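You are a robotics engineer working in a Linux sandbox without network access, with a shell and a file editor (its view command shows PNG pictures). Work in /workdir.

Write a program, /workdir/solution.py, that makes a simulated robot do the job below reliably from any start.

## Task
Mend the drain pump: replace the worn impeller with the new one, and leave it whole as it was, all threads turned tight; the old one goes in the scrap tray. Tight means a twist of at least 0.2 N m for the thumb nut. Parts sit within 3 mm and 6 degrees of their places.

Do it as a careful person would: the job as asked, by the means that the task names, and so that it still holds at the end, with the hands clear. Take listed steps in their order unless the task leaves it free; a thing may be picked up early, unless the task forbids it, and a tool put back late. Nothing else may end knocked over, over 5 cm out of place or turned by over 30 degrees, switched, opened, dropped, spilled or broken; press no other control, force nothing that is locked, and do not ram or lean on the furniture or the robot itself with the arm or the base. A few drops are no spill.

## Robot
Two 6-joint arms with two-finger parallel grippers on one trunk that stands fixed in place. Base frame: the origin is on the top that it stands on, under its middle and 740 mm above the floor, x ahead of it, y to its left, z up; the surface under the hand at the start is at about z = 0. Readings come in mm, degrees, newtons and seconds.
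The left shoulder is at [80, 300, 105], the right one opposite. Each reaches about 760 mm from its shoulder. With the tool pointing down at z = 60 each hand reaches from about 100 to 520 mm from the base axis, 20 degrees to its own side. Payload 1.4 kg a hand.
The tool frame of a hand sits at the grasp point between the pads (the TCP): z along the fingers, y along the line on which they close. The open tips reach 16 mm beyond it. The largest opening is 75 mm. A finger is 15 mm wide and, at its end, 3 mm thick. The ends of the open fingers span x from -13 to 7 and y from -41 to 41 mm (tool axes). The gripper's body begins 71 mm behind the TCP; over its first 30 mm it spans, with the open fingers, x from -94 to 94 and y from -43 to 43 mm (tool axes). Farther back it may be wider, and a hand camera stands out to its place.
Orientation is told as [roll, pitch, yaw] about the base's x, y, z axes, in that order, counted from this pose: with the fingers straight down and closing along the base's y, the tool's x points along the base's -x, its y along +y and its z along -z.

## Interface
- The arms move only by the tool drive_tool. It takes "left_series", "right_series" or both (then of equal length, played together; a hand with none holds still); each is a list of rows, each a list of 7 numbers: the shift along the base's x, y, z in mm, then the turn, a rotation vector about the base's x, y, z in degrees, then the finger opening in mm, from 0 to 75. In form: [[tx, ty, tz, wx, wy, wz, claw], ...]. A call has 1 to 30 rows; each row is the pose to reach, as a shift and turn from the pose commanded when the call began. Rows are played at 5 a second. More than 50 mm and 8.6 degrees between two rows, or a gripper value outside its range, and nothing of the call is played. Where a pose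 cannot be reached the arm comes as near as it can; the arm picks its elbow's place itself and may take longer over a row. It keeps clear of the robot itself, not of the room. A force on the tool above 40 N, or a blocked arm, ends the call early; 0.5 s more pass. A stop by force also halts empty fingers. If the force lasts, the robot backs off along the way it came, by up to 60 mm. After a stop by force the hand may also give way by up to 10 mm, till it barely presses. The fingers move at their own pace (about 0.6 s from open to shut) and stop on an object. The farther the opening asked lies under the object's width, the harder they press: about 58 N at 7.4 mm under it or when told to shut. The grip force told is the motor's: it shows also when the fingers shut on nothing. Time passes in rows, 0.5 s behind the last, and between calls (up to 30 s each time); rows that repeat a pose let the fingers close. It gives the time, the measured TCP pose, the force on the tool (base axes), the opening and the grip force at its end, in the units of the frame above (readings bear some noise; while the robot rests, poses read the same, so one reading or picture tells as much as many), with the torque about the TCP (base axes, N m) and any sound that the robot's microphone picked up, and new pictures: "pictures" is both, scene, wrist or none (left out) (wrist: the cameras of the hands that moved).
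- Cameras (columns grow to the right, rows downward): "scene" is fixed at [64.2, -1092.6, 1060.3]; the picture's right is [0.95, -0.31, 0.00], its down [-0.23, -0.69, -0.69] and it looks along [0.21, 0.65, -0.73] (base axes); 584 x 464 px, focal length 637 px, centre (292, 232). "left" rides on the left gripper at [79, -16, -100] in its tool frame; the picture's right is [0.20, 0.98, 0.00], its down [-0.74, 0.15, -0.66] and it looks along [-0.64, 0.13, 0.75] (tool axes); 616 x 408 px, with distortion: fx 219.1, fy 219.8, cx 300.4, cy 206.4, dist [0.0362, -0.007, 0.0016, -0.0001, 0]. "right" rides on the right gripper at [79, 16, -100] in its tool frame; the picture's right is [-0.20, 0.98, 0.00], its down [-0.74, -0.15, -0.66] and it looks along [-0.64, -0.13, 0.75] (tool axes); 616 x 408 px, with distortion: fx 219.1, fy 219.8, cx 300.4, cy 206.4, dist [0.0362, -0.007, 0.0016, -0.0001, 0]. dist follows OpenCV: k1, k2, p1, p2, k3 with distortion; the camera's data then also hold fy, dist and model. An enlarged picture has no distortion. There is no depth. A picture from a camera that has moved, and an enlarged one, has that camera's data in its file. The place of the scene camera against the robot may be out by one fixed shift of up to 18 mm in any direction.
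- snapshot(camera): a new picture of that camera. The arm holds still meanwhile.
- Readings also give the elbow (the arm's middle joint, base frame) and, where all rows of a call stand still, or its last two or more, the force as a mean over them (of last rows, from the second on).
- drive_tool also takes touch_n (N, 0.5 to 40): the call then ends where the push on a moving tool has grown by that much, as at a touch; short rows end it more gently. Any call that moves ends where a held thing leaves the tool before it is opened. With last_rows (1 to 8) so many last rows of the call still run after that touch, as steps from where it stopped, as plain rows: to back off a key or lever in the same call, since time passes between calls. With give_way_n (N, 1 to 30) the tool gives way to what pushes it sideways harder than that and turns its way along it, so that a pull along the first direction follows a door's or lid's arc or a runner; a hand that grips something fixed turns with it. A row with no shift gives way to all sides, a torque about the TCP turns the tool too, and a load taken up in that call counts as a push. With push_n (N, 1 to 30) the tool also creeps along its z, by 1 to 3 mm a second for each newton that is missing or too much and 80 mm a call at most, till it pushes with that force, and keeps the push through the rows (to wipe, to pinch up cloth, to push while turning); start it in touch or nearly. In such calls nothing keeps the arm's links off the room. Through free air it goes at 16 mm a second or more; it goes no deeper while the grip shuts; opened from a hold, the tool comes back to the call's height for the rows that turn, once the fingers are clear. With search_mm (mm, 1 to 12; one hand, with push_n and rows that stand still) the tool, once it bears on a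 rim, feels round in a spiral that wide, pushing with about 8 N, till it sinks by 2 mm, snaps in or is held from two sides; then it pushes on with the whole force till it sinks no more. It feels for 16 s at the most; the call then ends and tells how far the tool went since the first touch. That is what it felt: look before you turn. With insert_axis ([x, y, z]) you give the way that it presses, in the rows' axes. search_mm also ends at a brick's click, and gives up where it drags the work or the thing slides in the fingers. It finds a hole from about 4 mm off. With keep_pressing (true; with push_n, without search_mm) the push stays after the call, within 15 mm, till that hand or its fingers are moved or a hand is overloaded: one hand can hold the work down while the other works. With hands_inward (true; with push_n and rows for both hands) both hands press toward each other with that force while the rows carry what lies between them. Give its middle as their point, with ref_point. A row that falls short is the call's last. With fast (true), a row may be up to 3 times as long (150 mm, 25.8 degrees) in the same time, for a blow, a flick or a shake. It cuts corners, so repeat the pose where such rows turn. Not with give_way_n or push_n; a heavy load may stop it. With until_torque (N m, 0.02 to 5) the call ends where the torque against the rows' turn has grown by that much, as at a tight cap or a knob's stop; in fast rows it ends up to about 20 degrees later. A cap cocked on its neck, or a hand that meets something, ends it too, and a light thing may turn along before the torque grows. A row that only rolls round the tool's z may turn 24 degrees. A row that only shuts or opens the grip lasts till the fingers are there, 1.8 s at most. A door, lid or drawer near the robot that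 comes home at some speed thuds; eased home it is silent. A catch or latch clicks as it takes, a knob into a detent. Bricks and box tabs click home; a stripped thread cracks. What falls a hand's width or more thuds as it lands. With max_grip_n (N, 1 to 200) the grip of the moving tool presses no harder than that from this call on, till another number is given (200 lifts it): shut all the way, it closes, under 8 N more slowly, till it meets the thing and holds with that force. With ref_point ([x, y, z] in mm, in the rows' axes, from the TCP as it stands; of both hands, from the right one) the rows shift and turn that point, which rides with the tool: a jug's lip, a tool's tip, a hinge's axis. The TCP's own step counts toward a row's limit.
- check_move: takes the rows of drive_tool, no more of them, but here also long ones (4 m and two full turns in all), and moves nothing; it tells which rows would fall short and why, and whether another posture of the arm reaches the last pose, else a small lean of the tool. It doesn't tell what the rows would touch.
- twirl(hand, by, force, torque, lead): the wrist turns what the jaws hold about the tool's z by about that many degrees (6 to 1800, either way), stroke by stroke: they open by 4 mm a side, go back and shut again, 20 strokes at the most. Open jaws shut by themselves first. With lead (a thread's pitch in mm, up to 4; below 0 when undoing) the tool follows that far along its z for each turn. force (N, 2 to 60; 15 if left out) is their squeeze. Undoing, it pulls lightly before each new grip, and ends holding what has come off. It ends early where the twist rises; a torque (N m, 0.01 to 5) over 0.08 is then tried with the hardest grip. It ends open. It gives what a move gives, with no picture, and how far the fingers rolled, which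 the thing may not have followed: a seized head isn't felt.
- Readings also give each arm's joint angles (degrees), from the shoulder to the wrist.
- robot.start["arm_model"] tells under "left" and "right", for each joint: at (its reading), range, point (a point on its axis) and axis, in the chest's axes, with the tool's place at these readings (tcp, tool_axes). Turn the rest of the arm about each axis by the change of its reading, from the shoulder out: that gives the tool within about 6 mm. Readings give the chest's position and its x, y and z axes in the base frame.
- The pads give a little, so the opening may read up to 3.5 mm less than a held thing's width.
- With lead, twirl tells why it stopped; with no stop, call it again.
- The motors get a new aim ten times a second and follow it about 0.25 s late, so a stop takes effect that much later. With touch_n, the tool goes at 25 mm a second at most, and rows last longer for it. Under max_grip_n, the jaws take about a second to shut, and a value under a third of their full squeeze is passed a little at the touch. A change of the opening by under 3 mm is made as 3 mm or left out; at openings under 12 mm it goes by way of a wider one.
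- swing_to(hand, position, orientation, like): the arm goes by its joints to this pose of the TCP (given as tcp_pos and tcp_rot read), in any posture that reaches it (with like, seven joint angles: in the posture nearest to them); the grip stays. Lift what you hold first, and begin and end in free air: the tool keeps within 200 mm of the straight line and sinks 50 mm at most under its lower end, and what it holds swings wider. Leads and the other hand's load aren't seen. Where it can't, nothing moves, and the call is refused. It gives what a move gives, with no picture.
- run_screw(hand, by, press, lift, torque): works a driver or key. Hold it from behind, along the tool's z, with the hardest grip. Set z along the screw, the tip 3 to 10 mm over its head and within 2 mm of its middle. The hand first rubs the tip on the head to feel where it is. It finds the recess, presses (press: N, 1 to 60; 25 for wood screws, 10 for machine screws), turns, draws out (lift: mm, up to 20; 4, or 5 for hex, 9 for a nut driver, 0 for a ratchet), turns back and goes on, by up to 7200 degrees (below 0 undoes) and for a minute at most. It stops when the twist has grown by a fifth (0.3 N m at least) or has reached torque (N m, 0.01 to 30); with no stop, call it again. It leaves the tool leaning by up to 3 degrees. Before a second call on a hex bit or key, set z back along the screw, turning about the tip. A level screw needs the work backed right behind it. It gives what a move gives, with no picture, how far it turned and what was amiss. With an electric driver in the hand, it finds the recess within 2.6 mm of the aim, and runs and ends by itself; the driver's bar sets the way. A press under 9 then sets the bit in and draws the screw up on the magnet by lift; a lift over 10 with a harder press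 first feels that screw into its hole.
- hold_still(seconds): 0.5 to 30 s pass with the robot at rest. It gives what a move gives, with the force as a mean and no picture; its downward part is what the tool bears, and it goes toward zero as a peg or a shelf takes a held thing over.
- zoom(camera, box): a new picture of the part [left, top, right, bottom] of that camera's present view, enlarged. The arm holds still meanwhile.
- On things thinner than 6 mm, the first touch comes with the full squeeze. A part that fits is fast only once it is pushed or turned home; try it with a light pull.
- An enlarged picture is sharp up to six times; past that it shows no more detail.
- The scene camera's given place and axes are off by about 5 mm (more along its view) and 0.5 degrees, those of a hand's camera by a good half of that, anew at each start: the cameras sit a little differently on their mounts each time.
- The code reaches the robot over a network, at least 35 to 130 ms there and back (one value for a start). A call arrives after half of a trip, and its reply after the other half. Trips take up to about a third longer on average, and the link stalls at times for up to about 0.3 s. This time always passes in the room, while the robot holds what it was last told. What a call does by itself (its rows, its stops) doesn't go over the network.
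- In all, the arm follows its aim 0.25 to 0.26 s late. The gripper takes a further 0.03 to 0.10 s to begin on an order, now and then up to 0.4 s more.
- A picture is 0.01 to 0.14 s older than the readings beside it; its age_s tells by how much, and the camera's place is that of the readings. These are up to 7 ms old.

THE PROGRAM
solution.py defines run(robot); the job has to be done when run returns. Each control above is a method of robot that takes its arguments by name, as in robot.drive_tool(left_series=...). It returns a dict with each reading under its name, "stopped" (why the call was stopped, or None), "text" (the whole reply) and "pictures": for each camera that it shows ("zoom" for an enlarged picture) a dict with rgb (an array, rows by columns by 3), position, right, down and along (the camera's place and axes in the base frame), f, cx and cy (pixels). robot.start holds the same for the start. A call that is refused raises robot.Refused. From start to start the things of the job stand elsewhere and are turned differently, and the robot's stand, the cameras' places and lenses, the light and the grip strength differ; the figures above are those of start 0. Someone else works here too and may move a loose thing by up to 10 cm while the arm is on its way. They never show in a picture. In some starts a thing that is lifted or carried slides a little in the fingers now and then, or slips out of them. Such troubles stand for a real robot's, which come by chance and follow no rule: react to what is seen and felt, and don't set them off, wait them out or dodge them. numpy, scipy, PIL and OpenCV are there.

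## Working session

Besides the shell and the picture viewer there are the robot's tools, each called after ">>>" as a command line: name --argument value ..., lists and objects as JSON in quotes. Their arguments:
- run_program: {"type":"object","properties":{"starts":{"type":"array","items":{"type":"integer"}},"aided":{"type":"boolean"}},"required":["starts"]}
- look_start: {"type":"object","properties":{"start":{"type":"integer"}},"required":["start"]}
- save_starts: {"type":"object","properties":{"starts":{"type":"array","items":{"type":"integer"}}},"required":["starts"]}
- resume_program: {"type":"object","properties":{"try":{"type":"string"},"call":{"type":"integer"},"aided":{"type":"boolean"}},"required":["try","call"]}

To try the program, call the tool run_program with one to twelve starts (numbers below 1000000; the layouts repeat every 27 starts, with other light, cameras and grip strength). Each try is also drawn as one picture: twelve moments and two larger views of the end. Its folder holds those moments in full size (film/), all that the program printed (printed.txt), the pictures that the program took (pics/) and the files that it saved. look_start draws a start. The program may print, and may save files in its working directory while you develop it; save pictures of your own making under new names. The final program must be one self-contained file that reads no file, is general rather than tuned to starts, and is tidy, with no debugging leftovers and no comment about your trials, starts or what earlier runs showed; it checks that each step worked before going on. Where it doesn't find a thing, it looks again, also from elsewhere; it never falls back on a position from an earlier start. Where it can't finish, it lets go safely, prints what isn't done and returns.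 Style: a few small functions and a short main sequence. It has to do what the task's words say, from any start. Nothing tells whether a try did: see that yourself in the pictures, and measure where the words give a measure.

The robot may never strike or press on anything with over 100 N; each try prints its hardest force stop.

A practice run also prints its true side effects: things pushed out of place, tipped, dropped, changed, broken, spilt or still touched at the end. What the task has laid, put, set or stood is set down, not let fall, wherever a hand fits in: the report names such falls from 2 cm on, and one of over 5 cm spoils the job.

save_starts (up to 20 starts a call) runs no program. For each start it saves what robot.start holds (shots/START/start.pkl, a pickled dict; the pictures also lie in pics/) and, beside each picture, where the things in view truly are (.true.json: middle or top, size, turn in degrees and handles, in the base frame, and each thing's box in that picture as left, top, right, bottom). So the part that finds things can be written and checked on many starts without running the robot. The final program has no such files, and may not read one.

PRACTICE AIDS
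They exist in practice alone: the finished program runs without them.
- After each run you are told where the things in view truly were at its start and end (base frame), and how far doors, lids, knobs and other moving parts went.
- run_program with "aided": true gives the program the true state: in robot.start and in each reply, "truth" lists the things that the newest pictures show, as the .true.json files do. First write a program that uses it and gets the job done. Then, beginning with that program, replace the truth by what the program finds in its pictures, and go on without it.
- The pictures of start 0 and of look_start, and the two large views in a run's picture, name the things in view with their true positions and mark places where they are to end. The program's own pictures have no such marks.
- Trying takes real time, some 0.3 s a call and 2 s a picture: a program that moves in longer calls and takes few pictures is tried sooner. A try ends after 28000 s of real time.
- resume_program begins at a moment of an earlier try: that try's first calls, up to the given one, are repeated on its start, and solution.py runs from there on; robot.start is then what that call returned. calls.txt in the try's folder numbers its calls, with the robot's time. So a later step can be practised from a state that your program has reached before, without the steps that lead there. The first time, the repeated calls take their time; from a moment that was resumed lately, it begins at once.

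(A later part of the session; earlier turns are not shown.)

```bash
cd /workdir && cat src/10_geometry.py src/20_shapes.py
```

```text
"""Replace the impeller of a drain pump.

Poses are 4x4 matrices in the base frame (mm, degrees). The arms' readings are a little
off, so every grip and every fit is lined up by a hand camera: a solid model of the part
is laid on the edges in the picture, which gives its pose relative to the fingers.
"""
import contextlib
import itertools

import cv2
import numpy as np
from numpy.linalg import inv, norm
from scipy.ndimage import binary_opening, distance_transform_edt, gaussian_filter1d
from scipy.spatial import ConvexHull
from scipy.spatial.transform import Rotation


class Trouble(Exception):
    """A step did not work."""


# ---------------------------------------------------------------- geometry

DOWN = np.diag([-1.0, 1.0, -1.0])
UP = np.array([0.0, 0.0, 1.0])
GRIP = np.array([-2.0, 0.0, 9.0])  # where the pads hold a part, in the tool frame
SHOULDER = {"left": np.array([60.0, 300.0, 105.0]), "right": np.array([60.0, -300.0, 105.0])}
UPPER_ARM, FOREARM, ELBOW_BEND, WRIST_LINK = 264.1, 252.2, 13.76, 74.0
WRIST = np.array([-44.0, 0.0, -166.3])  # where the last two axes meet, in the tool frame
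# The elbow is kept bent, since the hand sways on a straight arm.
JOINT_RANGE = np.array([[-140, -80, 50, -85, 8, -114], [140, 110, 168, 85, 172, 114]])


def turn(vector):
    return Rotation.from_rotvec(np.radians(vector)).as_matrix()


def turn_between(start, end):
    return np.degrees(Rotation.from_matrix(end[:3, :3] @ start[:3, :3].T).as_rotvec())


def pose(position=(0, 0, 0), rotation=np.eye(3)):
    matrix = np.eye(4)
    matrix[:3, :3], matrix[:3, 3] = rotation, position
    return matrix


def upright(x=0.0, y=0.0, z=0.0, yaw=0.0):
    return pose((x, y, z), turn(UP * yaw))


def yawed(*yaws):
    return [upright(yaw=yaw) for yaw in yaws]


def apply(frame, points):
    return np.asarray(points, float) @ frame[:3, :3].T + frame[:3, 3]


def place_of(frame):
    return frame[:3, 3]


def bearing(vector):
    return np.degrees(np.arctan2(vector[1], vector[0]))


def yaw_of(frame):
    return bearing(frame[:3, 0])


def tilt_of(frame):
    return np.degrees(np.arccos(np.clip(frame[2, 2], -1, 1)))


def wrapped(angle, period=360.0):
    return (angle + period / 2) % period - period / 2


def raised(frame, height):
    return pose(UP * height) @ frame


def swung(frame, centre, vector):
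    """The frame turned about a point."""
    rotation = turn(vector)
    return pose(centre - rotation @ centre, rotation) @ frame


def between(start, end, share):
    return pose(place_of(start) + share * (place_of(end) - place_of(start)),
                turn(share * turn_between(start, end)) @ start[:3, :3])


def levelled(frame, centre):
    """The frame turned most of the way to the nearest attitude in which a part stands or lies."""
    axis, off = np.cross(frame[:3, 2], UP), wrapped(tilt_of(frame), 90)
    return swung(frame, centre, axis / (norm(axis) + 1e-9) * (off - np.clip(0.7 * off, -5, 5)))


def grounded(frame, height, eye):
    """The frame of a part seen on the bench, swung about the eye until the part stands on it."""
    middle = apply(frame, UP * height / 2)
    axis = np.cross(UP, middle - eye)
    return swung(frame, eye, np.degrees(middle[2] - height / 2) * axis / (axis @ axis + 1e4))


def slid_onto(axis, frame, point, eye):
    """The frame, shifted along the line of sight to a point until that point is nearest to an axis."""
    start, end = apply(inv(axis), [eye, point])[:, :2]
    return pose((point - eye) * (end @ (start - end)) / norm(start - end) ** 2) @ frame


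def gripping(point, yaw, lean):
    """Tool pose with the pads on a point; the fingers lean toward the bearing `yaw`."""
    rotation = turn(UP * yaw) @ turn([0, -lean, 0]) @ DOWN
    return pose(point - rotation @ GRIP, rotation)


def joint_angles(side, tool):
    """The six joint angles that give a tool pose; an outstretched arm if it is too far."""
    wrist = apply(tool, WRIST) - SHOULDER[side]
    swing = bearing(wrist)
    x, _, z = (turn(UP * -swing) @ tool[:3, :3]).T
    pitch = np.arctan2(z[0], -z[2])
    out = norm(wrist[:2]) - 20 - WRIST_LINK * np.sin(pitch)
    up = wrist[2] + WRIST_LINK * np.cos(pitch)
    span = np.clip(np.hypot(out, up), 20, UPPER_ARM + FOREARM - 0.01)
    lift = np.degrees(np.arctan2(out, up) - np.arccos(
        (UPPER_ARM ** 2 + span ** 2 - FOREARM ** 2) / (2 * UPPER_ARM * span)))
    elbow = 180 + ELBOW_BEND - np.degrees(np.arccos(
        (UPPER_ARM ** 2 + FOREARM ** 2 - span ** 2) / (2 * UPPER_ARM * FOREARM)))
    back = -np.array([np.cos(pitch), 0, np.sin(pitch)])
    roll = np.degrees(np.arctan2(np.cross(back, x) @ z, back @ x))
    return np.array([swing, lift, elbow, 180 - np.degrees(pitch) - lift - elbow,
                     90 + np.degrees(np.arcsin(z[1])), roll])


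def arm_frames(side, angles):
    """Frames of the upper arm, forearm, wrist link and tool; a link runs along its z."""
    swing, lift, elbow, bend, sway, roll = angles
    upper = pose(SHOULDER[side], turn(UP * swing)) @ pose((20, 0, 0), turn([0, lift, 0]))
    fore = upper @ pose(UP * UPPER_ARM, turn([0, elbow - ELBOW_BEND, 0]))
    link = fore @ pose(UP * FOREARM, turn([0, bend + ELBOW_BEND, 0]))
    tool = link @ pose(UP * WRIST_LINK, turn([90 - sway, 0, 0]) @ turn(UP * roll)) @ pose(-WRIST)
    return upper, fore, link, tool


def joint_room(side, tool):
    """Degrees left to the nearest end of a joint's range; negative if out of reach."""
    angles = joint_angles(side, tool)
    return min((angles - JOINT_RANGE[0]).min(), (JOINT_RANGE[1] - angles).min())


def within_reach(side, tool):
    """The pose, leant outward about the pads as far as elbow and wrist need it, and kept off the joints' ends."""
    pads = apply(tool, GRIP)
    axis = turn(UP * bearing(pads - SHOULDER[side])) @ (0, -1, 0)
    options = []
    for lean in range(60):
        angles = joint_angles(side, swung(tool, pads, axis * lean))
        excess = abs(angles - angles.clip(*JOINT_RANGE))
        options.append((excess @ (1, 1, 2, 1, 1, 0.5) + 0.3 * lean, angles.clip(*JOINT_RANGE)))
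        if not excess[2:4].any():
            break
    return arm_frames(side, min(options, key=lambda option: option[0])[1])[-1]


# ---------------------------------------------------------------- models of the parts

# Lightness (logarithm), yellowness and redness, counted from those of the bench.
LOOK_WEIGHT = np.array([1.0, 2.5, 2.5])
LOOKS = {name: np.array(look) * LOOK_WEIGHT for name, look in dict(
    bench=(0, 0, 0), brass=(-0.4, 0.5, 0.17), bore=(-1.3, 0.42, 0.19), grey=(-0.18, 0.045, 0.05),
    black=(-0.92, 0.045, 0.055), steel=(-0.1, 0.055, 0.065), red=(-0.4, 0.14, 0.45),
    white=(0.25, 0.08, 0.07), worn=(-0.25, 0.23, 0.19), copper=(-0.65, 0.28, 0.3),
    finger=(-1.1, 0.045, 0.055)).items()}


class Solid:
    """A convex piece of a part."""

    def __init__(self, look, points, planes=None):
        self.look, self.points = look, np.array(points, float)
        self.planes = planes if planes is not None else np.unique(
            ConvexHull(self.points).equations.round(5), axis=0)


def lathe(look, *rings, sides=32):
    """A round solid from (radius, height) pairs."""
    angles = np.arange(sides) * 2 * np.pi / sides
    return [Solid(look, [(r * np.cos(a), r * np.sin(a), z) for r, z in rings for a in angles])]


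def patch(look, radius, height):
    """A round spot of another colour on a face."""
    return lathe(look, (radius, height), (radius, height + 0.03), sides=24 if radius < 20 else 32)


def prism(look, corners, zs):
    return [Solid(look, [(*corner, z) for corner in corners for z in zs])]


def block(look, xs, ys, zs):
    return prism(look, itertools.product(xs, ys), zs)


def placed(frame, solids):
    back = inv(frame)
    return [Solid(s.look, apply(frame, s.points), s.planes @ back) for s in solids]


def repeated(frames, solids):
    return [solid for frame in frames for solid in placed(frame, solids)]


def fingers(gap):
    tip = [(5.7, 0, 14.7), (-5.1, 0, 14.7), (5.7, 2.9, 14.7), (-5.1, 2.9, 14.7)]
    knee = [(5.6, 0.4, -9.9), (-28.7, 0.3, -9.9), (5.6, 7.3, -9.9), (-28.7, 3, -9.9)]
    root = [(7.2, 4, -45), (-48, 2.6, -45), (7.2, 18.3, -45), (-48, 4, -45)]
    return [Solid("finger", (np.array(piece) + (0, gap / 2, 0)) * (1, side, 1))
            for side in (1, -1) for piece in (tip + knee, knee + root)]


PALM = block("finger", (-94, 15), (-70, 70), (-100, -45))
PLATE_TOP, NUT_SEAT, STUD_TOP = 70.0, 90.0, 102.0
STUDS = [way @ upright(56) for way in yawed(90, 210, 330)]
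NUT = (lathe("brass", (12.7, 6), (12.7, 17.3), (12, 18)) + lathe("brass", (8, 0), (8, 6.5))
       + patch("bore", 3.27, 18) + patch("bore", 3.27, -0.03))
NUT_FLIPPED = pose(UP * 21, turn([180, 0, 0]))
NUT_FALLEN = ([NUT_FLIPPED]
              + [way @ pose((-11, 0, 12.7), turn([0, 90, 0])) for way in yawed(*range(0, 360, 30))]
              + [way @ pose((-4, 0, 22), turn([0, 162, 0])) for way in yawed(*range(0, 360, 45))])
COVER = (lathe("grey", (39.1, 0), (39.1, 20.8), (34, 26.2))
         + lathe("grey", (15.8, 20), (16.7, 47), (15.8, 51.8))
         + patch("black", 11.9, 51.8)
         + placed(pose(UP * 11.5, turn([90, 0, 0])), lathe("grey", (9.6, 30), (9.6, 72)))
         + repeated(STUDS, lathe("grey", (9.1, 0), (9.1, 20)) + patch("black", 3.8, 20)
                    + block("grey", (-20, -6), (-4, 4), (0, 14))))
ARROW = (block("white", (-2.5, 2.5), (-54.5, -42), (0, 0.03))
         + prism("white", [(-7.4, -53.8), (7.4, -53.8), (0, -64.8)], (0, 0.03)))
MOTOR = (lathe("black", (67.65, 63.8), (67.65, PLATE_TOP)) + placed(upright(z=PLATE_TOP), ARROW)
         + patch("red", 37.9, PLATE_TOP) + patch("black", 34.55, PLATE_TOP + 0.03)
         + repeated(STUDS, lathe("black", (2.9, PLATE_TOP), (2.9, 90), sides=16)
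                    + lathe("steel", (2.9, 90), (2.9, 100), (1.8, STUD_TOP), sides=16))
         + block("steel", (-84.5, 84.5), (-64.5, 64.5), (3.5, 6.5)) + block("copper", (-62, 62), (-20, 20), (8, 50))
         + block("grey", (-30, 30), (-32, 32), (6, 63)))
TRAY_FLOOR = upright(z=4)
TRAY_CORNER = [(48, 60), (54, 58.4), (58.4, 54), (60, 48)]
TRAY = repeated(yawed(0, 90, 180, 270), prism("red", [(0, 0), *TRAY_CORNER, (60, -48)], (0, 4))
                + block("red", (56, 60), (-49, 49), (0, 28)) + prism("red", TRAY_CORNER, (0, 28)))


def impeller(look):
    vane = block(look, (5, 28.9), (-1.1, 1.1), (2, 13.1))
    return (lathe(look, (30.15, 0.1), (30.15, 2.95)) + lathe(look, (9, 2), (9, 23), (8, 24))
            + repeated(yawed(*range(0, 360, 60)), vane))


class Part:
    """A thing of the job. `local` is its pose on its `carrier`: a hand, another part, or nothing.

    It looks the same after a turn by `period`, and may be found in any of its `attitudes`. The pads
    take it at the height `grip`, where it is `width` wide. It is clear of the pump when it is `entry`
    above its `seat` there.
    """

    def __init__(self, name, model, period, grip=0.0, width=0.0, entry=0.0, seat=None, fallen=()):
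        self.name, self.model, self.period, self.attitudes = name, model, period, [np.eye(4), *fallen]
        self.grip, self.width, self.entry, self.seat = grip, width, entry, seat
        points = np.vstack([solid.points for solid in model])
        spread, self.height = norm(points[:, :2], axis=1), points[:, 2].max()
        self.foot, self.radius = spread.max(), spread[points[:, 2] > self.height / 10].max()
        self.carrier, self.local, self.lost = None, np.eye(4), True

    @property
    def known(self):
        return not self.lost and (not isinstance(self.carrier, Part) or self.carrier.known)

    @property
    def pose(self):
        return self.local if self.carrier is None else self.carrier.pose @ self.local

    @property
    def middle(self):
        return apply(self.pose, UP * 0.7 * self.height)

    def settle(self, frame, carrier):
        self.carrier, self.lost = carrier, False
        self.local = frame if carrier is None else inv(carrier.pose) @ frame

    def missing(self):
        self.lost = True
        return Trouble(f"the {self.name} is not where it should be")

    def assembly(self, riders):
        return self.model + [solid for rider in riders for solid in placed(rider.local, rider.model)]

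    def turns(self):
        """The turns that leave the part looking the same."""
        return yawed(*range(0, 360, self.period))
```

```bash
cd /workdir && cat src/30_vision.py src/35_search.py
```

```text
# ---------------------------------------------------------------- fitting a model to a picture

class View:
    """A picture without distortion, with its camera."""

    def __init__(self, picture, correction=np.eye(4)):
        self.rgb, self.f = picture["rgb"], picture["f"]
        self.centre = np.array([picture["cx"], picture["cy"]]) - 0.5
        self.size = np.array(self.rgb.shape[1::-1])
        if "dist" in picture:
            lens, ideal = (np.array([[self.f, 0, self.centre[0]], [0, fy, self.centre[1]], [0, 0, 1]])
                           for fy in (picture["fy"], self.f))
            self.rgb = cv2.undistort(self.rgb, lens, np.array(picture["dist"]), None, ideal)
        axes = np.array([picture["right"], picture["down"], picture["along"]]).T
        self.camera = pose(picture["position"], Rotation.from_matrix(axes).as_matrix()) @ correction
        r, g, b = cv2.split(self.rgb.astype(np.float32))
        looks = np.dstack([np.log((r + g + b) / 3 + 10), (g - b) / (g + b + 20), (r - g) / (r + g + 20)])
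        self.looks = cv2.GaussianBlur((looks * LOOK_WEIGHT).astype(np.float32), (0, 0), 0.8)

    def pixel(self, points):
        local = apply(inv(self.camera), points)
        return local[..., :2] / np.maximum(local[..., 2:], 1) * self.f + self.centre

    def ray(self, pixels):
        flat = (np.asarray(pixels, float) - self.centre) / self.f
        return np.concatenate([flat, np.ones_like(flat[..., :1])], -1) @ self.camera[:3, :3].T

    def shows(self, pixels, border=4):
        return ((pixels > border) & (pixels < self.size - 1 - border)).all(-1)


def first_hit(solids, eye, rays):
    """Index of the solid that each ray meets first (or -1), and how far along the ray."""
    depth, index = np.full(len(rays), np.inf), np.full(len(rays), -1)
    for number, solid in enumerate(solids):
        slope = rays @ solid.planes[:, :3].T + 1e-12
        reach = -(solid.planes[:, :3] @ eye + solid.planes[:, 3]) / slope
        enter = np.where(slope < 0, reach, 0).max(1)
        hit = (enter < np.where(slope > 0, reach, np.inf).min(1)) & (enter < depth)
        depth[hit], index[hit] = enter[hit], number
    return index, depth


def silhouette(view, solid, spacing=5):
    """Points along a solid's outline, with their outward normals in the picture."""
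    pixels = view.pixel(solid.points)
    ring = cv2.convexHull(pixels.astype(np.float32), returnPoints=False)[:, 0]
    ring = np.append(ring, ring[0])
    sides = np.diff(pixels[ring], axis=0)
    lengths = norm(sides, axis=1)
    run = np.append(0, np.cumsum(lengths))
    stops = np.arange(spacing / 2, run[-1], max(spacing, run[-1] / 400))
    side = np.searchsorted(run, stops) - 1
    share = ((stops - run[side]) / lengths[side])[:, None]
    points = solid.points[ring[side]] * (1 - share) + solid.points[ring[side + 1]] * share
    return points, sides[side, ::-1] * (1, -1) / lengths[side, None]


def visible_edges(view, solids, others):
    """Outline points that can be seen, their normals, and the step in looks across them."""
    outlines = [silhouette(view, solid) for solid in solids]
    owner = np.concatenate([np.full(len(points), i) for i, (points, _) in enumerate(outlines)])
    points, normals = (np.vstack(column) for column in zip(*outlines))
    shown = view.shows(view.pixel(points))
    points, normals, owner = points[shown], normals[shown], owner[shown]
    scene = solids + others
    inner, outer, beyond = (
        first_hit(scene, place_of(view.camera), view.ray(view.pixel(points) + offset * normals))[0]
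        for offset in (-0.7, 1.5, 4))
    looks = np.array([LOOKS[solid.look] for solid in scene] + [LOOKS["bench"]])
    steps = looks[outer] - looks[owner]
    at_finger = np.array([solid.look == "finger" for solid in scene] + [False])[outer]
    keep = ((inner == owner) & (norm(steps, axis=1) > 0.15) & ~at_finger
            & (looks[beyond] == looks[outer]).all(1))
    return points[keep], normals[keep], steps[keep]


def edge_response(view, pixels, normals, steps, reach):
    """How much of the expected step the picture has at each offset along each normal."""
    offsets = np.arange(-reach - 3, reach + 4)[None, :, None]
    at = (pixels[:, None] + normals[:, None] * offsets).astype(np.float32)
    looks = cv2.remap(view.looks, at[..., 0], at[..., 1], cv2.INTER_LINEAR, borderMode=cv2.BORDER_REPLICATE)
    shares = gaussian_filter1d(looks, 0.8, axis=1, order=1)[:, 3:-3] * steps[:, None]
    faint = abs(steps[:, 0]) < 0.2  # light and shade decide which side of such an edge is darker
    shares[faint, :, 0] = abs(shares[faint, :, 0])
    coloured = norm(steps[:, 1:], axis=1) > 0.3  # glare may make the dark side of such an edge the lighter one
    shares[coloured, :, 0] = shares[coloured, :, 0].clip(0)
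    return 3.2 * shares.sum(2) / (steps ** 2).sum(1, keepdims=True)


def best_shift(response, slopes, extent):
    """The shift of the whole model, up to an extent along each axis, that meets the most edges."""
    reach, line = response.shape[1] // 2, np.linspace(-1, 1, 13)
    shifts = np.array(list(itertools.product(line, line, line[::2]))) * extent
    widened = cv2.dilate(response.astype(np.float32), np.ones((1, 1 + 2 * (reach // 12)), np.uint8))
    widened = np.pad(np.minimum(widened, 0.6), ((0, 0), (1, 1)))
    columns = np.rint(shifts @ slopes.T).astype(int).clip(-reach - 1, reach + 1) + reach + 1
    return shifts[widened[np.arange(len(response)), columns].mean(1).argmax()]


def nearest_edges(response, expected, width):
    """Offset of the best edge near the expected one, and how far it can be trusted."""
    reach = response.shape[1] // 2
    offsets = np.arange(1 - reach, reach)
    middle = response[:, 1:-1]
    peaks = np.where((middle >= response[:, 2:]) & (middle > response[:, :-2]), middle.clip(0), 0)
    best = (peaks ** 0.7 * np.exp(-((offsets - expected[:, None]) / width) ** 2 / 4.5)).argmax(1)
    before, peak, after = (response[np.arange(len(best)), best + i] for i in range(3))
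    fraction = (before - after) / np.minimum(2 * (before - 2 * peak + after), -1e-6)
    return offsets[best] + fraction.clip(-0.5, 0.5), np.clip(2 * peak, 0, 1) * (peak > 0.12)


def fit(view, model, guess, others, slack):
    """Pose of a model in a view, and which points of its outline lie on edges there.

    `others` may hide the model. The guess may be off by `slack`: sideways, in height, tilt and yaw.
    """
    pivot = apply(guess, np.mean([solid.points.mean(0) for solid in model], 0))
    slack, scale = np.repeat(slack, (2, 1, 2, 1)), view.f / norm(pivot - place_of(view.camera))
    doubt, widest, total = np.diag(1.0 / slack ** 2), min(1.6 * max(slack[:3]) * scale, 90), np.zeros(6)

    def moved(change):
        return pose(change[:3]) @ swung(guess, pivot, change[3:])

    for reach in [int(r) for r in (widest, widest / 2.5, widest / 6) if r > 7] + [6, 4, 3]:
        points, normals, steps = visible_edges(view, placed(moved(total), model), list(others))
        if len(points) < 15:
            return guess, np.zeros(1, bool)
        pixels, local = view.pixel(points), apply(inv(moved(total)), points)
        slopes = np.array([((view.pixel(apply(moved(total + 0.01 * axis), local)) - pixels) * normals).sum(1)
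                           for axis in np.eye(6)]).T / 0.01
        response = edge_response(view, pixels, normals, steps, reach)
        change = np.zeros(6)
        if reach > 7:
            change[:3] = best_shift(response, slopes[:, :3], 1.2 * slack[:3] * reach / widest)
        for width in (max(reach / 5, 2), max(reach / 10, 1.5), 1.5):
            offsets, trust = nearest_edges(response, slopes @ change, width)
            for _ in range(4):
                weights = 0.2 * trust / (1 + (2 * (offsets - slopes @ change) / width) ** 2) ** 2
                change = np.linalg.solve(slopes.T @ (slopes * weights[:, None]) + doubt,
                                         slopes.T @ (weights * offsets) - doubt @ total)
        total = total + change
    agree = (abs(offsets - slopes @ change) < max(1.5, 0.35 * scale)) & (trust > 0.3)
    DEV.setdefault('fits', {})[moved(total).tobytes()] = (apply(moved(total), local), agree)  # dev
    return moved(total), agree


def best_fit(view, model, guesses, others, slack, due=0, favour=0.0):
    """The fit that explains the most edges, and its quality from 0 to 1.

    At least `due` edge points should show. The first guess is kept unless another is better by `favour`.
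    """
    def best(fits, bonus=0.0):
        scores = [agree.sum() - 1.5 * (~agree).sum() for _, agree in fits]
        scores[0] += bonus * len(fits[0][1])
        return fits[np.argmax(scores)]

    frame, agree = best([fit(view, model, guess, others, slack) for guess in guesses], favour)
    if 0.25 < agree.mean() < 0.75:
        frame, agree = best([(frame, agree)] + [fit(view, model, frame @ way, others, np.minimum(slack, 6))
                                                for way in yawed(-5, 0, 5)])
    mark(view, *DEV.pop('fits', {}).get(frame.tobytes(), (np.zeros((0, 3)), [])))  # dev
    return frame, agree.sum() / max(len(agree) + 6, due)


# ---------------------------------------------------------------- searching the bench

CELL = 5.0
CELLS = np.stack(np.meshgrid(np.arange(-50, 900, CELL), np.arange(-800, 800, CELL), 0.0, indexing="ij"), -1)[:, :, 0]


def distances(point):
    return norm(CELLS[..., :2] - point[:2], axis=-1)


def on_cells(view, image, height=0.0):
    """An image of the view, laid out on the level plane at a height."""
    at = view.pixel(CELLS + UP * height).astype(np.float32)
    return cv2.remap(image, at[..., 0], at[..., 1], cv2.INTER_LINEAR)


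class Overview(View):
    """A wide picture, with the looks that the light blue-grey bench has in it."""

    def __init__(self, picture, correction):
        super().__init__(picture, correction)
        rays, eye = self.ray(np.mgrid[:self.size[0]:5, :self.size[1]:5].T), place_of(self.camera)
        ground = eye - rays * eye[2] / np.minimum(rays[..., 2:], -1e-6)
        looks = self.looks[::5, ::5][(abs(ground - (360, 0, 0)) < (400, 700, 1)).all(-1)]
        self.bench = np.array([5.0, -0.06, -0.11])
        for spread in (0.22, 0.17, 0.13, 0.13):
            alike = looks[norm((looks - self.bench) * (0.3, 1, 1), axis=1) < spread]
            self.bench = np.median(np.vstack([alike, self.bench]), 0)

    def likeness(self, name):
        """For each pixel, from 0 to 1, how much it looks like a material."""
        spread = np.append(0.4, 0.055 + 0.3 * abs(LOOKS[name][1:]))
        return np.exp(-0.5 * (((self.looks - self.bench - LOOKS[name]) / spread) ** 2).sum(2)).astype(np.float32)

    def bare_cells(self, shade=0.14):
        """The cells in which the bare bench shows, which may be bluer by `shade`."""
        light, yellow, red = cv2.split(cv2.blur(self.looks, (3, 3)) - self.bench.astype(np.float32))
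        bare = (yellow + red > -shade) & (yellow + red < 0.14) & (abs(yellow - red) < 0.12) & (abs(light + 0.17) < 0.57)
        return binary_opening(on_cells(self, bare.astype(np.float32)) > 0.5, iterations=2)


def top_view(model):
    """Some points on top of a model and on the bench round it, by material."""
    low, high = (bound(np.vstack([solid.points for solid in model]), 0) for bound in (np.min, np.max))
    margin = 12 + 0.04 * norm(high - low)
    eye = UP * 1e5
    rays = np.random.default_rng(0).uniform(low - margin, high + margin, (1500, 3)) * (1, 1, 0) - eye
    index, depth = first_hit(model, eye, rays)
    points = eye + rays * np.minimum(depth, 1)[:, None]
    names = np.array([solid.look for solid in model] + ["bench"])[index]
    return {name: points[names == name][:24] for name in sorted(set(names)) if (names == name).sum() > 20}


def search(view, model, yaws):
    """For each cell: how well the model's colours match when it stands there, at the best of the yaws."""
    samples, edge, levels = top_view(model), 60, {}
    for name, points in samples.items():
        image = view.likeness(name)
        if name == "bench":
            image += view.likeness("red")  # the floor of the tray
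        for level in set(np.rint(points[:, 2] / CELL)):
            levels[name, level] = np.pad(on_cells(view, image, level * CELL), edge)
    rows, columns = CELLS.shape[:2]
    scores = np.ones((len(yaws), rows, columns), np.float32)
    for score, yaw in zip(scores, yaws):
        for name, points in samples.items():
            steps = np.rint(apply(upright(yaw=yaw), points) / CELL).astype(int) + (edge, edge, 0)
            score *= sum(levels[name, k][i:i + rows, j:j + columns] for i, j, k in steps) / len(steps) + 0.02
    return scores.max(0) ** (1 / len(samples))


def peaks(scores):
    """The best few places on a map of scores."""
    scores = scores.copy()
    for _ in range(3):
        cell = np.unravel_index(scores.argmax(), scores.shape)
        if scores[cell] > 0.3:
            note("   candidate", CELLS[cell], scores[cell])  # dev
            yield CELLS[cell]
        scores[distances(CELLS[cell]) < 60] = 0


def recognise(camera, part, model, place):
    """Fit a model, in all its attitudes, to an enlarged picture of a place; the pose and the quality."""
    view = camera.look(place + UP * 0.7 * part.height, part.radius + 30)
    eye, slack, fits = place_of(view.camera), (max(12, 0.35 * part.radius), 12, 5, 8), []
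    for sight_line in np.outer((1, 1.1, 0.9), place - eye):  # a tilted camera misjudges how far off the bench is
        guesses = [upright(*(eye + sight_line), yaw) @ attitude
                   for yaw in range(0, part.period, 15) for attitude in part.attitudes]
        due = 0.9 * part.radius * view.f / norm(sight_line)
        fits.append(best_fit(view, model, guesses, camera.body(), slack, due))
        if not 0.25 < fits[0][1] < 0.75:
            break
    frame, quality = max(fits, key=lambda result: result[1])
    note("   spot", DEV['n'], part.name, quality, place_of(frame), euler(frame), true_of(part, frame))  # dev
    return grounded(frame, part.height, eye), quality * (abs(frame[2, 3]) < 60)
```

```bash
cd /workdir && cat src/40_hand.py src/50_cell.py
```

```text
# ---------------------------------------------------------------- cameras and hands

STICTION = np.array([0.26, 0.45, 0.5, 0.44, 0.46, 0.38])  # degrees that a joint trails its command
HULL = np.array([(100, -25, -85), (100, 25, -85), (55, 0, -90), (10, -50, -71), (10, 50, -71), (-45, -50, -71),
                 (-45, 50, -71), (-94, -45, -71), (-94, 45, -71), (-130, 0, -200),
                 (7, -38, -45), (7, 38, -45), (-48, -25, -45), (-48, 25, -45)], float)
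WRIST_HULL = np.array([(-40, -35, 0), (-40, 35, 0)], float)
TIPS = np.array([(0, -25, 15), (0, 25, 15)], float)
PAD_SWEEP = np.array([(x, share, z) for z in (15, 7, -1, -9) for x in np.linspace(6, z - 20, 4)
                      for share in (-1, -0.8, -0.6, 0.6, 0.8, 1)])  # y is a share of half the opening


class Camera:
    scope = 3000  # how far off it tells well where things are on the bench

    def __init__(self, robot, name):
        self.robot, self.name, self.correction = robot, name, np.eye(4)
        self.lens = View(robot.start["pictures"][name])

    def body(self):
        """Solids that move with the camera and may hide things."""
        return []

    def overview(self):
        reply = self.robot.snapshot(camera=self.name)
        seen_truth(reply)  # dev
        return Overview(reply["pictures"][self.name], self.correction)

    def look(self, point, radius):
        """An enlarged picture of a ball round a point."""
        size, depth = self.lens.size, max(apply(inv(self.lens.camera), point)[2], 40)
        half = size * np.clip(radius * self.lens.f / depth / size[1], 1 / 12, 1 / 2)
        middle = np.clip(self.lens.pixel(point), half, size - half)
        box = [int(round(v)) for v in (*(middle - half), *(middle + half))]
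        reply = self.robot.zoom(camera=self.name, box=box)
        seen_truth(reply)  # dev
        return View(reply["pictures"]["zoom"], self.correction)


class Hand(Camera):
    """One arm with its camera.

    The tool is bound for `goal`, is meant to be at `aim` now, is told `order`, and reads `pose`.
    """

    scope = 400

    def __init__(self, robot, name):
        super().__init__(robot, name)
        self.reply, self.shoulder = robot.start, SHOULDER[name]
        self.aim = self.order = self.goal = self.pose
        self.snags = []  # postures in which things have gone wrong, and what it costs to try them again
        self.claw, self.sag, self.drag = 75.0, np.zeros(6), np.zeros(6)
        self.mount, self.trust = inv(self.pose) @ self.lens.camera, 0.6
        ahead = bearing(place_of(self.pose) - self.shoulder)
        self.home, self.rest = self.perch(ahead), self.perch(ahead, 260, 370, 70)

    def perch(self, azimuth, out=210, height=200, lean=15):
        """A pose drawn in high over the bench, from which the camera looks toward a bearing."""
        return gripping(self.shoulder * (1, 1, 0) + turn(UP * azimuth) @ (out, 0, height), azimuth, lean)

    def read(self, name):
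        return np.array(self.reply[f"{self.name}_{name}"], float)

    @property
    def pose(self):
        rotation = Rotation.from_euler("xyz", self.read("tcp_rot"), degrees=True).as_matrix()
        return pose(self.read("tcp_pos"), rotation @ DOWN)

    @property
    def gap(self):
        return float(self.read("finger_gap"))

    @property
    def grips(self):
        return bool(self.read("gripper_force") > 6)

    def body(self):
        return placed(self.pose, fingers(self.gap) + PALM)

    def look(self, point, radius):
        self.lens.camera = self.pose @ self.mount @ self.correction
        return super().look(point, radius)

    def calibrate(self):
        """Learn from the open fingertips how the camera sits on its mount."""
        view = self.look(place_of(self.pose), 40)
        seen, quality = best_fit(view, fingers(self.gap), [self.pose], placed(self.pose, PALM), (5, 5, 0.2, 0.2))
        note("calibrate", self.name, place_of(inv(self.pose) @ seen), quality)  # dev
        if quality > self.trust:
            self.correction = self.correction @ inv(view.camera) @ self.pose @ inv(seen) @ view.camera
            self.trust = quality

    def head_for(self, tool):
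        """Aim at a pose; gives the order for it, which allows for the joints' friction."""
        before, self.aim = joint_angles(self.name, self.aim), within_reach(self.name, tool)
        angles = joint_angles(self.name, self.aim)
        self.drag = np.clip(self.drag + (angles - before) / 0.08, -1, 1)
        return arm_frames(self.name, angles + self.sag + self.drag * STICTION)[-1]

    def send(self, orders, claws):
        rows, last, fast = [], np.zeros(3), False
        for before, order, claw in zip((self.order, *orders), orders, claws):
            short = turn_between(self.order, order)
            last = min((short, short * (1 - 360 / max(norm(short), 1e-12))), key=lambda way: norm(way - last))
            rows.append([float(v) for v in (*(place_of(order) - place_of(self.order)), *last, claw)])
            fast |= bool(norm(turn_between(before, order)) > 8 or norm(place_of(order) - place_of(before)) > 48)
        try:
            self.reply = self.robot.drive_tool(**{f"{self.name}_series": rows}, fast=fast)
            self.order, self.claw = orders[-1], claws[-1]
            trace(self, len(rows), fast)  # dev
            hitch = self.reply["stopped"] or ("out of reach" if "out of reach" in self.reply["text"] else None)
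        except self.robot.Refused as refusal:
            hitch = refusal
        if hitch:
            if "held thing" not in str(hitch):
                self.shun_goal(150)
            self.aim = self.order = self.pose
            raise Trouble(f"the {self.name} arm stopped ({hitch})")

    def play(self, targets, claws=None, step=35.0, swing=6.0):
        """Drive through poses, in straight rows of at most `step` mm and `swing` degrees."""
        rows, last, self.goal = [], self.aim, targets[-1]
        for target, claw in zip(targets, np.broadcast_to(self.claw if claws is None else claws, len(targets))):
            shift, turned = norm(place_of(target) - place_of(last)), norm(turn_between(last, target))
            count = 1 + int(max(shift / step, turned / swing))
            rows += [(self.head_for(between(last, target, (i + 1) / count)), claw) for i in range(count)]
            last = target
        for first in range(0, len(rows), 30):
            self.send(*zip(*rows[first:first + 30]))

    def sync(self):
        """Order the present aim outright, since rows only shift whatever was ordered before."""
        angles = Rotation.from_matrix(self.aim[:3, :3] @ DOWN).as_euler("xyz", degrees=True)
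        with contextlib.suppress(self.robot.Refused):
            self.reply = self.robot.swing_to(hand=self.name, position=place_of(self.aim).tolist(),
                                             orientation=angles.tolist(), like=self.read("joint angles").tolist())
            self.order, self.sag = self.aim, np.zeros(6)
        trace(self, 0, "sync")  # dev

    def shun_goal(self, cost):
        self.snags.append((joint_angles(self.name, self.goal), cost))

    def set_claw(self, claw):
        self.send([self.order], [claw])

    def rise(self, height, step=15.0):
        self.play([raised(self.aim, height)], step=step)

    def reach(self, goal):
        """Come down onto a pose with every joint on a known side of its friction, and learn the sag."""
        wanted = joint_angles(self.name, within_reach(self.name, goal))
        descent = wanted - joint_angles(self.name, raised(goal, 8))
        run_up = np.where(descent < -0.6, -1, 1) * np.maximum(abs(descent), (0.7, 1, 1, 1, 1, 1))
        self.play([arm_frames(self.name, wanted - share * run_up)[-1] for share in (1, 1, 0.7, 0.45, 0.25, 0.1, 0)])
        if norm(place_of(self.pose) - place_of(self.aim)) > 10:
            raise Trouble(f"something is in the way of the {self.name} hand")
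        lag = np.clip(wanted - joint_angles(self.name, self.pose), -0.7, 0.7)
        self.sag = np.clip(self.sag + 0.7 * lag, -2, 2)

    def lower(self, most):
        """Go down in small steps until the hand is held up; tells by how much it lags then."""
        free = (self.pose - self.aim)[2, 3]
        for _ in range(int(most / 3)):
            self.rise(-3)
            held_up = (self.pose - self.aim)[2, 3] - free
            if held_up > 6:
                break
        return held_up


# ---------------------------------------------------------------- what stands where

GOOD, SURE = 0.55, 0.65  # quality of a fit that confirms a part, and of one that finds it anew
NEAR, FAR = 4, 18  # mm that a part may be off after a small move and after a long one
AWKWARD = 250  # effort beyond which the program rather looks again than tries a grip
ROBOT_GROUND = (abs(CELLS) < (115, 430, 1)).all(-1)  # holds only the robot's posts and their flat feet
FIXED_POSTS = [(0, 0, 1e4, 0), (0, 0, 50, 900)] + [(60, y, 60, 45) for y in (-365, -235, 235, 365)]  # bench, mast, feet


class Cell:
    """The hands, the parts and the map of the bench."""

    def __init__(self, robot):
        self.hands, self.scene = [Hand(robot, side) for side in SHOULDER], Camera(robot, "scene")
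        on_plate = upright(z=PLATE_TOP)
        self.pump = Part("pump", MOTOR, 360)
        self.tray = Part("scrap tray", TRAY, 90)
        self.cover = Part("cover", COVER, 360, 40, 32.5, 32, on_plate)
        self.worn = Part("worn impeller", impeller("worn"), 60, 22, 18, 15, on_plate)
        self.new = Part("new impeller", impeller("white"), 60, 22, 18, 15, on_plate)
        self.nuts = [Part("thumb nut", NUT, 15, 13, 25.4, 12, raised(stud, NUT_SEAT), NUT_FALLEN) for stud in STUDS]
        self.parts = [self.pump, self.tray, self.cover, self.worn, self.new, *self.nuts]
        for part in (self.cover, self.worn, *self.nuts):
            part.settle(part.seat, self.pump)
        self.bare, self.clutter = np.zeros(CELLS.shape[:2], bool), np.zeros((0, 4))
        self.busy, self.effort_limit = self.hands[0], AWKWARD

    def standing(self):
        """The parts that are known to be on the bench or on each other."""
        return [part for part in self.parts if part.known and part.carrier not in self.hands]

    def neighbours(self, part):
        return [other for other in self.standing()
                if other is not part and norm((other.middle - part.middle)[:2]) < other.foot + 50]

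    def carried_by(self, carrier):
        return [part for part in self.parts if part.carrier is carrier]

    def over_seat(self, part):
        return (inv(self.pump.pose @ part.seat) @ part.pose)[2, 3]

    def joined(self, part):
        """All that is home on a part and so counts as a piece of it."""
        return [rider for rider in self.carried_by(part) if part is self.pump and np.allclose(rider.local, rider.seat)]

    def surroundings(self, part, camera):
        """What may hide a part.

        Parked nuts are left out, since one may have been taken for another. The tray is taken to be
        lower than it is, so that its floor cannot swallow what lies on it.
        """
        rest = [other for other in self.parts if other not in (part, *self.joined(part))
                and (other.carrier is self.pump or other.known and (other.carrier or other not in self.nuts))]
        return camera.body() + [solid for other in rest
                                for solid in placed(raised(other.pose, -10 * (other is self.tray)), other.model)]

    def expect(self, part, slack):
        """Where a part should be, and the slack of that guess."""
        if part.carrier is self.pump:
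            return self.pump.pose @ raised(part.seat, self.over_seat(part)), (1.5, slack, 1, 2)
        if part.carrier in self.hands:
            return part.pose, (slack, slack, slack / 2, slack / 2)
        return levelled(part.pose, part.middle), (slack, slack, 6 if slack > NEAR else 2, 4)

    def see(self, camera, view, part, slack, ways=()):
        """Correct a part's pose from a view, trying it also in other `ways`; tells whether it is there."""
        guess, slack = self.expect(part, slack)
        guesses = [guess] + [guess @ way for way in ways]
        if part.carrier is None and norm(turn_between(guess, part.pose)) > 6:
            guesses.append(part.pose)  # it may lean on something
        frame, quality = best_fit(view, part.assembly(self.joined(part)), guesses, self.surroundings(part, camera),
                                  slack, favour=0.15 * (part in self.nuts))
        note("   see", DEV['n'], part.name, quality, place_of(frame), euler(frame), true_of(part, frame))  # dev
        if part in self.nuts and part.carrier is self.pump:
            frame = slid_onto(self.pump.pose @ part.seat, frame, apply(frame, UP * part.grip), place_of(view.camera))
        if quality > GOOD:
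            part.settle(frame, part.carrier)
        return quality > GOOD

    def spot(self, camera, view, part, area=True):
        """Try the likeliest places in a view for a part that is on the bench; gives a map of the near misses."""
        model, hints = part.assembly(self.carried_by(part)), np.zeros(CELLS.shape[:2])
        allowed = area & (np.minimum(*(distances(hand.shoulder) for hand in self.hands)) < 680)
        for place in peaks(search(view, model, range(0, part.period, 15)) * allowed):
            frame, quality = recognise(camera, part, model, place)
            if quality > SURE:
                part.settle(frame, None)
                break
            hints[distances(place) < 1] = quality
        return hints

    def update_map(self):
        """Take whatever is neither bare bench nor a part nor the robot for an obstacle that rises from its rim."""
        self.bare |= self.scene.overview().bare_cells()
        for part in self.standing():
            self.bare |= distances(part.middle) < part.foot + 15
        depth = distance_transform_edt(~(self.bare | ROBOT_GROUND))[::3, ::3] * CELL
        rim = (depth > CELL) & (depth < 150)
        self.clutter = np.column_stack([CELLS[::3, ::3][rim][:, :2], np.full(rim.sum(), 15.0),
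                                        np.minimum(40 + 3 * depth[rim], 270)])

    def posts(self, hand):
        """All that a hand has to keep clear of, as upright cylinders: x, y, radius, top."""
        parts = [part for part in self.parts if part in self.standing() or part is self.pump]
        return np.vstack([self.clutter, *FIXED_POSTS]
                         + [(*arm.shoulder[:2], 65, 140 if arm is hand else 350) for arm in self.hands]
                         + [(*part.middle[:2], part.radius, part.pose[2, 3] + part.height) for part in parts])


def clearances(posts, points):
    """The distance of each point from the nearest post; negative inside one."""
    beside = norm(points[:, None, :2] - posts[:, :2], axis=2) - posts[:, 2]
    above = points[:, None, 2] - posts[:, 3]
    return (np.hypot(beside.clip(0), above.clip(0)) + np.maximum(beside, above).clip(None, 0)).min(1)


def strain(hand, posts, tool, lift):
    """How awkward it is to stand at a pose and to go up from it."""
    angles = joint_angles(hand.name, tool)
    gaps = clearances(posts, np.vstack([apply(tool, HULL), apply(arm_frames(hand.name, angles)[2], WRIST_HULL)]))
    crowding = ((50 - gaps).clip(0) ** 2).sum() / 100 + (10 - gaps.min()).clip(0) ** 2
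    room = min(joint_room(hand.name, tool), joint_room(hand.name, raised(tool, lift)))
    snags = sum(cost for posture, cost in hand.snags if abs(angles - posture).max() < 20)
    return crowding + 2 * max(3 - room, 0) ** 2 + snags


def retire(cell):
    """Take the busy hand up and out of the way."""
    if not np.allclose(cell.busy.aim, cell.busy.rest):
        travel(cell, cell.busy, cell.busy.home)
        cell.busy.play([cell.busy.rest], swing=8)


def travel(cell, hand, goal, claw=None):
    """Take a hand up, across and down to a pose, once the other one is out of the way."""
    if norm(apply(within_reach(hand.name, goal), GRIP) - apply(goal, GRIP)) > 25:
        raise Trouble(f"it is too far for the {hand.name} hand")
    if cell.busy is not hand:
        retire(cell)
        cell.busy = hand
    if np.allclose(hand.aim, hand.rest):
        hand.play([hand.home], swing=8)
    rim = np.array([turn(UP * angle)[:, 0] for angle in range(0, 360, 45)])
    points = np.vstack([HULL, TIPS] + [apply(part.local, rim * part.radius) for part in cell.carried_by(hand)])
    posts = cell.posts(hand)
    for level in range(90, 211, 10):
        start, end = (joint_angles(hand.name, within_reach(hand.name, raised(
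            tool, max(level - apply(tool, GRIP)[2], 0)))) for tool in (hand.aim, goal))
        across = [arm_frames(hand.name, angles)[-1] for angles in np.linspace(start, end, 6)]
        if min(clearances(posts, apply(tool, points)).min() for tool in across) > 25:
            break
    note(" travel", hand.name, "level", level, apply(goal, GRIP), joint_angles(hand.name, goal))  # dev
    claw = hand.claw if claw is None else claw
    hand.play(across + [goal], [hand.claw] + [claw] * 6)


def viewpoints(cell, azimuths):
    """Move the hands from perch to perch, and give the camera that has a new view each time."""
    for hand in sorted(cell.hands, key=lambda hand: hand is not cell.busy):
        travel(cell, hand, hand.home)
        yield hand
        for azimuth in azimuths:
            travel(cell, hand, hand.perch(-azimuth * np.sign(hand.shoulder[1])))
            yield hand
    retire(cell)
    yield cell.scene


def close_ups(cell, hints):
    """Take a hand over each place where a part seemed to be, and give its camera."""
    for place in peaks(hints):
        options = []
        for hand, height, lean in itertools.product(cell.hands, (100, 140, 180), (10, 25, 40)):
            posts, tool = cell.posts(hand), gripping(place + UP * height, bearing(place - hand.shoulder), lean)
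            if clearances(posts, apply(tool, TIPS)).min() > 50:
                options.append((strain(hand, posts, tool, 0) + height / 10 + 8 * (hand is not cell.busy), hand, tool))
        cost, hand, tool = min(options, key=lambda option: option[0], default=(np.inf, None, None))
        note(" close-up", place, cost)  # dev
        if cost < AWKWARD:
            travel(cell, hand, tool)
            yield hand


def inspect(cell, part):
    """See from close by just how a part lies, and where the tray is if that is beside it."""
    for hand in close_ups(cell, 1.0 * (distances(part.middle) < CELL)):
        cell.spot(hand, hand.overview(), part, distances(part.middle) < 60)
        for thing in [cell.tray] * (cell.tray in cell.neighbours(part)) + [part]:
            cell.see(hand, hand.look(thing.middle, thing.radius + 30), thing, FAR)


def find(cell, part):
    """Look for a part on the bench: from where the hand is, then from elsewhere, then from close by."""
    hints = np.zeros(CELLS.shape[:2])
    for camera in itertools.chain([cell.busy], viewpoints(cell, (20, 50)), close_ups(cell, hints)):
        np.maximum(hints, cell.spot(camera, camera.overview(), part), out=hints)
        cell.update_map()
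        if not part.lost:
            return
    raise Trouble(f"the {part.name} is not to be found")


def survey(cell):
    """Calibrate the hand cameras, map the bench, and find the pump, the tray and the new impeller."""
    for hand in cell.hands:
        hand.rise(40)
        hand.play([hand.home])
        hand.sync()
    for camera in viewpoints(cell, (38,)):
        if camera in cell.hands:
            camera.calibrate()
        view = camera.overview()
        area = distances(place_of(view.camera)) < camera.scope
        cell.bare |= view.bare_cells() & area
        for part in cell.parts:
            if part.lost:
                cell.spot(camera, view, part, area)
        cell.update_map()
```

```bash
cd /workdir && cat dev/e52.py; sed -n 255,400p runs/053_start5/log.txt | grep -E '^(STEP|TROUBLE|  !!| tumble| aside| close-up|   see|   spot|  lift| plan)' | cut -c1-230
```

```text
# recovery practice: let a nut fall at assorted places, then fetch it again
import builtins, traceback
def print(*x, file=None):
    if file: builtins.print(*x, file=file)
def fetch(cell, nut):
    take(cell, nut, cell.pump.pose @ nut.seat)
def run(robot):
    try: practice(robot)
    except Exception: note(traceback.format_exc()); builtins.print('CRASH', traceback.format_exc()[-150:])
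def practice(robot):
    rng = np.random.default_rng(int(abs(robot.start['left_tcp_pos'][0] * 1000)) + SEED)
    cell = Cell(robot); survey(cell)
    persist(cell, study, cell.cover)
    persist(cell, scrap, cell.new)
    nuts = list(cell.nuts); nut = None; out = []
    for kind in KINDS:
        if DEV['calls'] > 900: break
        try:
            if nut is None:
                if not nuts: break
                nut = nuts.pop(0); persist(cell, unscrew, nut)
            hand = nut.carrier; a = rng.uniform(0, 360); d = turn(UP * a)[:, 0]
            if kind == 'tray': p, h, v = cell.tray.middle + d * rng.uniform(20, 45), 90, 0
            elif kind == 'pump': p, h, v = cell.pump.middle + d * rng.uniform(60, 100), 170, 1
            else: p, h, v = cell.pump.middle + d * rng.uniform(110, 180), 160, 1
            p = p * (1, 1, 0); r = norm((p - hand.shoulder)[:2])
            if not 170 < r < 520 or not cell.bare[np.unravel_index(distances(p).argmin(), cell.bare.shape)]: continue
            tool = gripping(p + UP * h, bearing(p - hand.shoulder), 15)
            travel(cell, hand, pose(-d * 50 * v) @ tool)
            hand.play([pose(-d * 15 * v) @ tool, pose(d * 19 * v) @ tool], [hand.claw, 45])
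        except Trouble as t:
            note('SETUP TROUBLE', t)
            if nut is None or nut.carrier not in cell.hands: nut = None; continue
        robot.hold_still(seconds=2)
        nut.settle(nut.pose, None); nut.lost = True; cell.busy.set_claw(45); cell.busy.sync()
        note('STEP DROP', kind, 'call', DEV['calls']); c0 = DEV['calls']
        try:
            persist(cell, fetch, nut); out.append(f'{kind}:ok{DEV["calls"] - c0}')
        except Trouble as t:
            out.append(f'{kind}:FAIL {t}'); note('STEP FAILED', t); empty_hand(cell); nut.lost = False; nut.local = upright(800, 0); nut.carrier = None; nut = None
        for h in cell.hands: h.snags = []
    builtins.print(out)
SEED = 0; KINDS = ['tray', 'pump', 'open', 'tray', 'pump', 'open', 'pump', 'open']
  lift 8.5
STEP DROP tray call 173
   spot 56 thumb nut 0.66 [346.7 -92.3  25.9] [-177.7   -3.3   -2. ] (349, -94, 13, -123, 180)
 close-up [340. -95.   0.] 10.0
   spot 57 thumb nut 0.68 [344.7 -93.3  27.3] [-177.1   -4.     5.2] (349, -94, 13, -123, 180)
   see 58 scrap tray 0.62 [400.9 -97.3  -4.9] [ 1.6 -3.7 67.9] (395, -99, 14, -111, 0)
   see 59 thumb nut 0.61 [344.9 -93.2  27. ] [-177.    -3.3    5.4] (349, -94, 13, -123, 180)
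STEP fetch thumb nut call 181 474
 plan thumb nut 60172.24 left
 tumble 140.19 39.39 left 175.54 rim [-45.4  33.2  90.6  30.4  55.6  49.4] [345.6 -92.5  14.4] jam 3.57
   see 60 thumb nut 0.56 [353.8 -91.5  23. ] [177.8   0.    0.4] (349, -94, 13, -123, 180)
   see 61 thumb nut 0.35 [356.3 -90.9  22.4] [178.1  -0.2   5.4] (349, -94, 13, -123, 180)
   see 61 thumb nut 0.16 [357.2 -90.4  20.3] [177.5   0.2   0.5] (349, -94, 13, -123, 180)
TROUBLE the thumb nut is not where it should be
   spot 62 thumb nut 0.57 [355.3 -94.7  23.2] [-178.7   -2.    -4. ] (349, -94, 13, -123, 180)
   spot 63 thumb nut 0.36 [332.3 -72.2  25.9] [179.3  -0.5   0.4] (349, -94, 13, -123, 180)
   spot 64 thumb nut 0.42 [ 367.4 -115.4  -22.4] [ 1.2  2.3 -5.2] (349, -94, 13, -123, 180)
   spot 65 thumb nut 0.53 [357.7 -88.1  15.1] [ -22.8   88.6 -171.8] (349, -94, 13, -123, 180)
   spot 66 thumb nut 0.5 [341.2 -95.7  26.3] [-176.6   -2.    -4.6] (349, -94, 13, -123, 180)
   spot 67 thumb nut 0.42 [ 567.9 -288.    25.2] [-180.    -2.4    0.6] (444, -264, 99, -108, 0)
   spot 68 thumb nut 0.26 [ -8.8 358.9  30.1] [-179.5   19.8   89.8] (349, -94, 13, -123, 180)
   spot 69 thumb nut 0.53 [359.4 -93.9  22.2] [177.9  -4.7  -5.1] (349, -94, 13, -123, 180)
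   spot 70 thumb nut 0.89 [ 423.8 -355.7   94.8] [-0.1  0.4  0.3] (414, -356, 99, -108, 0)
 close-up [355. -90.   0.] 10.0
   spot 71 thumb nut 0.68 [345.7 -92.7  26.4] [-177.    -4.3   -4.8] (349, -94, 13, -123, 180)
 close-up [335. -95.   0.] 10.0
   spot 72 thumb nut 0.69 [345.6 -92.6  25.8] [-176.9   -4.    -1. ] (349, -94, 13, -123, 180)
   see 73 scrap tray 0.67 [400.7 -97.3  -4.5] [ 3.5 -2.5 68.1] (395, -99, 14, -111, 0)
   see 74 thumb nut 0.6 [344.5 -93.2  27.4] [-176.6   -2.8   -5.8] (349, -94, 13, -123, 180)
STEP fetch thumb nut call 237 564
 plan thumb nut 59871.38 left
 tumble 137.94 37.06 left 175.63 rim [-45.2  34.1  88.9  32.8  54.6  52.2] [345.2 -92.5  14.8] jam 0.94
   see 75 thumb nut 0.57 [354.1 -96.8  22.7] [-175.9   -2.1   -0.7] (349, -94, 13, -123, 180)
   see 76 thumb nut 0.58 [356.2 -96.8  21.9] [-177.5   -0.6    3.8] (349, -94, 13, -123, 180)
   see 77 thumb nut 0.5 [356.  -95.3  22.2] [-178.4   -0.6    3.9] (349, -94, 13, -123, 180)
   see 77 thumb nut 0.57 [355.4 -90.8  23. ] [178.9  -1.6   8.9] (349, -94, 13, -123, 180)
   see 78 thumb nut 0.18 [354.8 -90.7  21.6] [179.2  -1.1   8.8] (349, -94, 13, -123, 180)
   see 78 thumb nut 0.18 [354.7 -90.2  21.7] [179.   -1.4   8.8] (349, -94, 13, -123, 180)
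TROUBLE the thumb nut is not where it should be
   spot 79 thumb nut 0.34 [367.2 -97.6   3.2] [ -0.3  88.1 178.6] (349, -94, 13, -123, 180)
   spot 80 thumb nut 0.37 [ 353.8 -104.8   -3.4] [-179.    17.    89.5] (349, -94, 13, -123, 180)
   spot 81 thumb nut 0.54 [349.5 -93.6  25.1] [-177.6    2.3   -3.9] (349, -94, 13, -123, 180)
   spot 82 thumb nut 0.48 [ 479.3 -377.9   40.1] [ -86.8   84.9 -146.4] (414, -356, 99, -108, 0)
   spot 83 thumb nut 0.51 [342.7 -95.3  24.8] [-176.7   -2.3    5.1] (349, -94, 13, -123, 180)
   spot 84 thumb nut 0.38 [ 565.2 -287.5   27.3] [-179.5   -1.9    0.3] (444, -264, 99, -108, 0)
```

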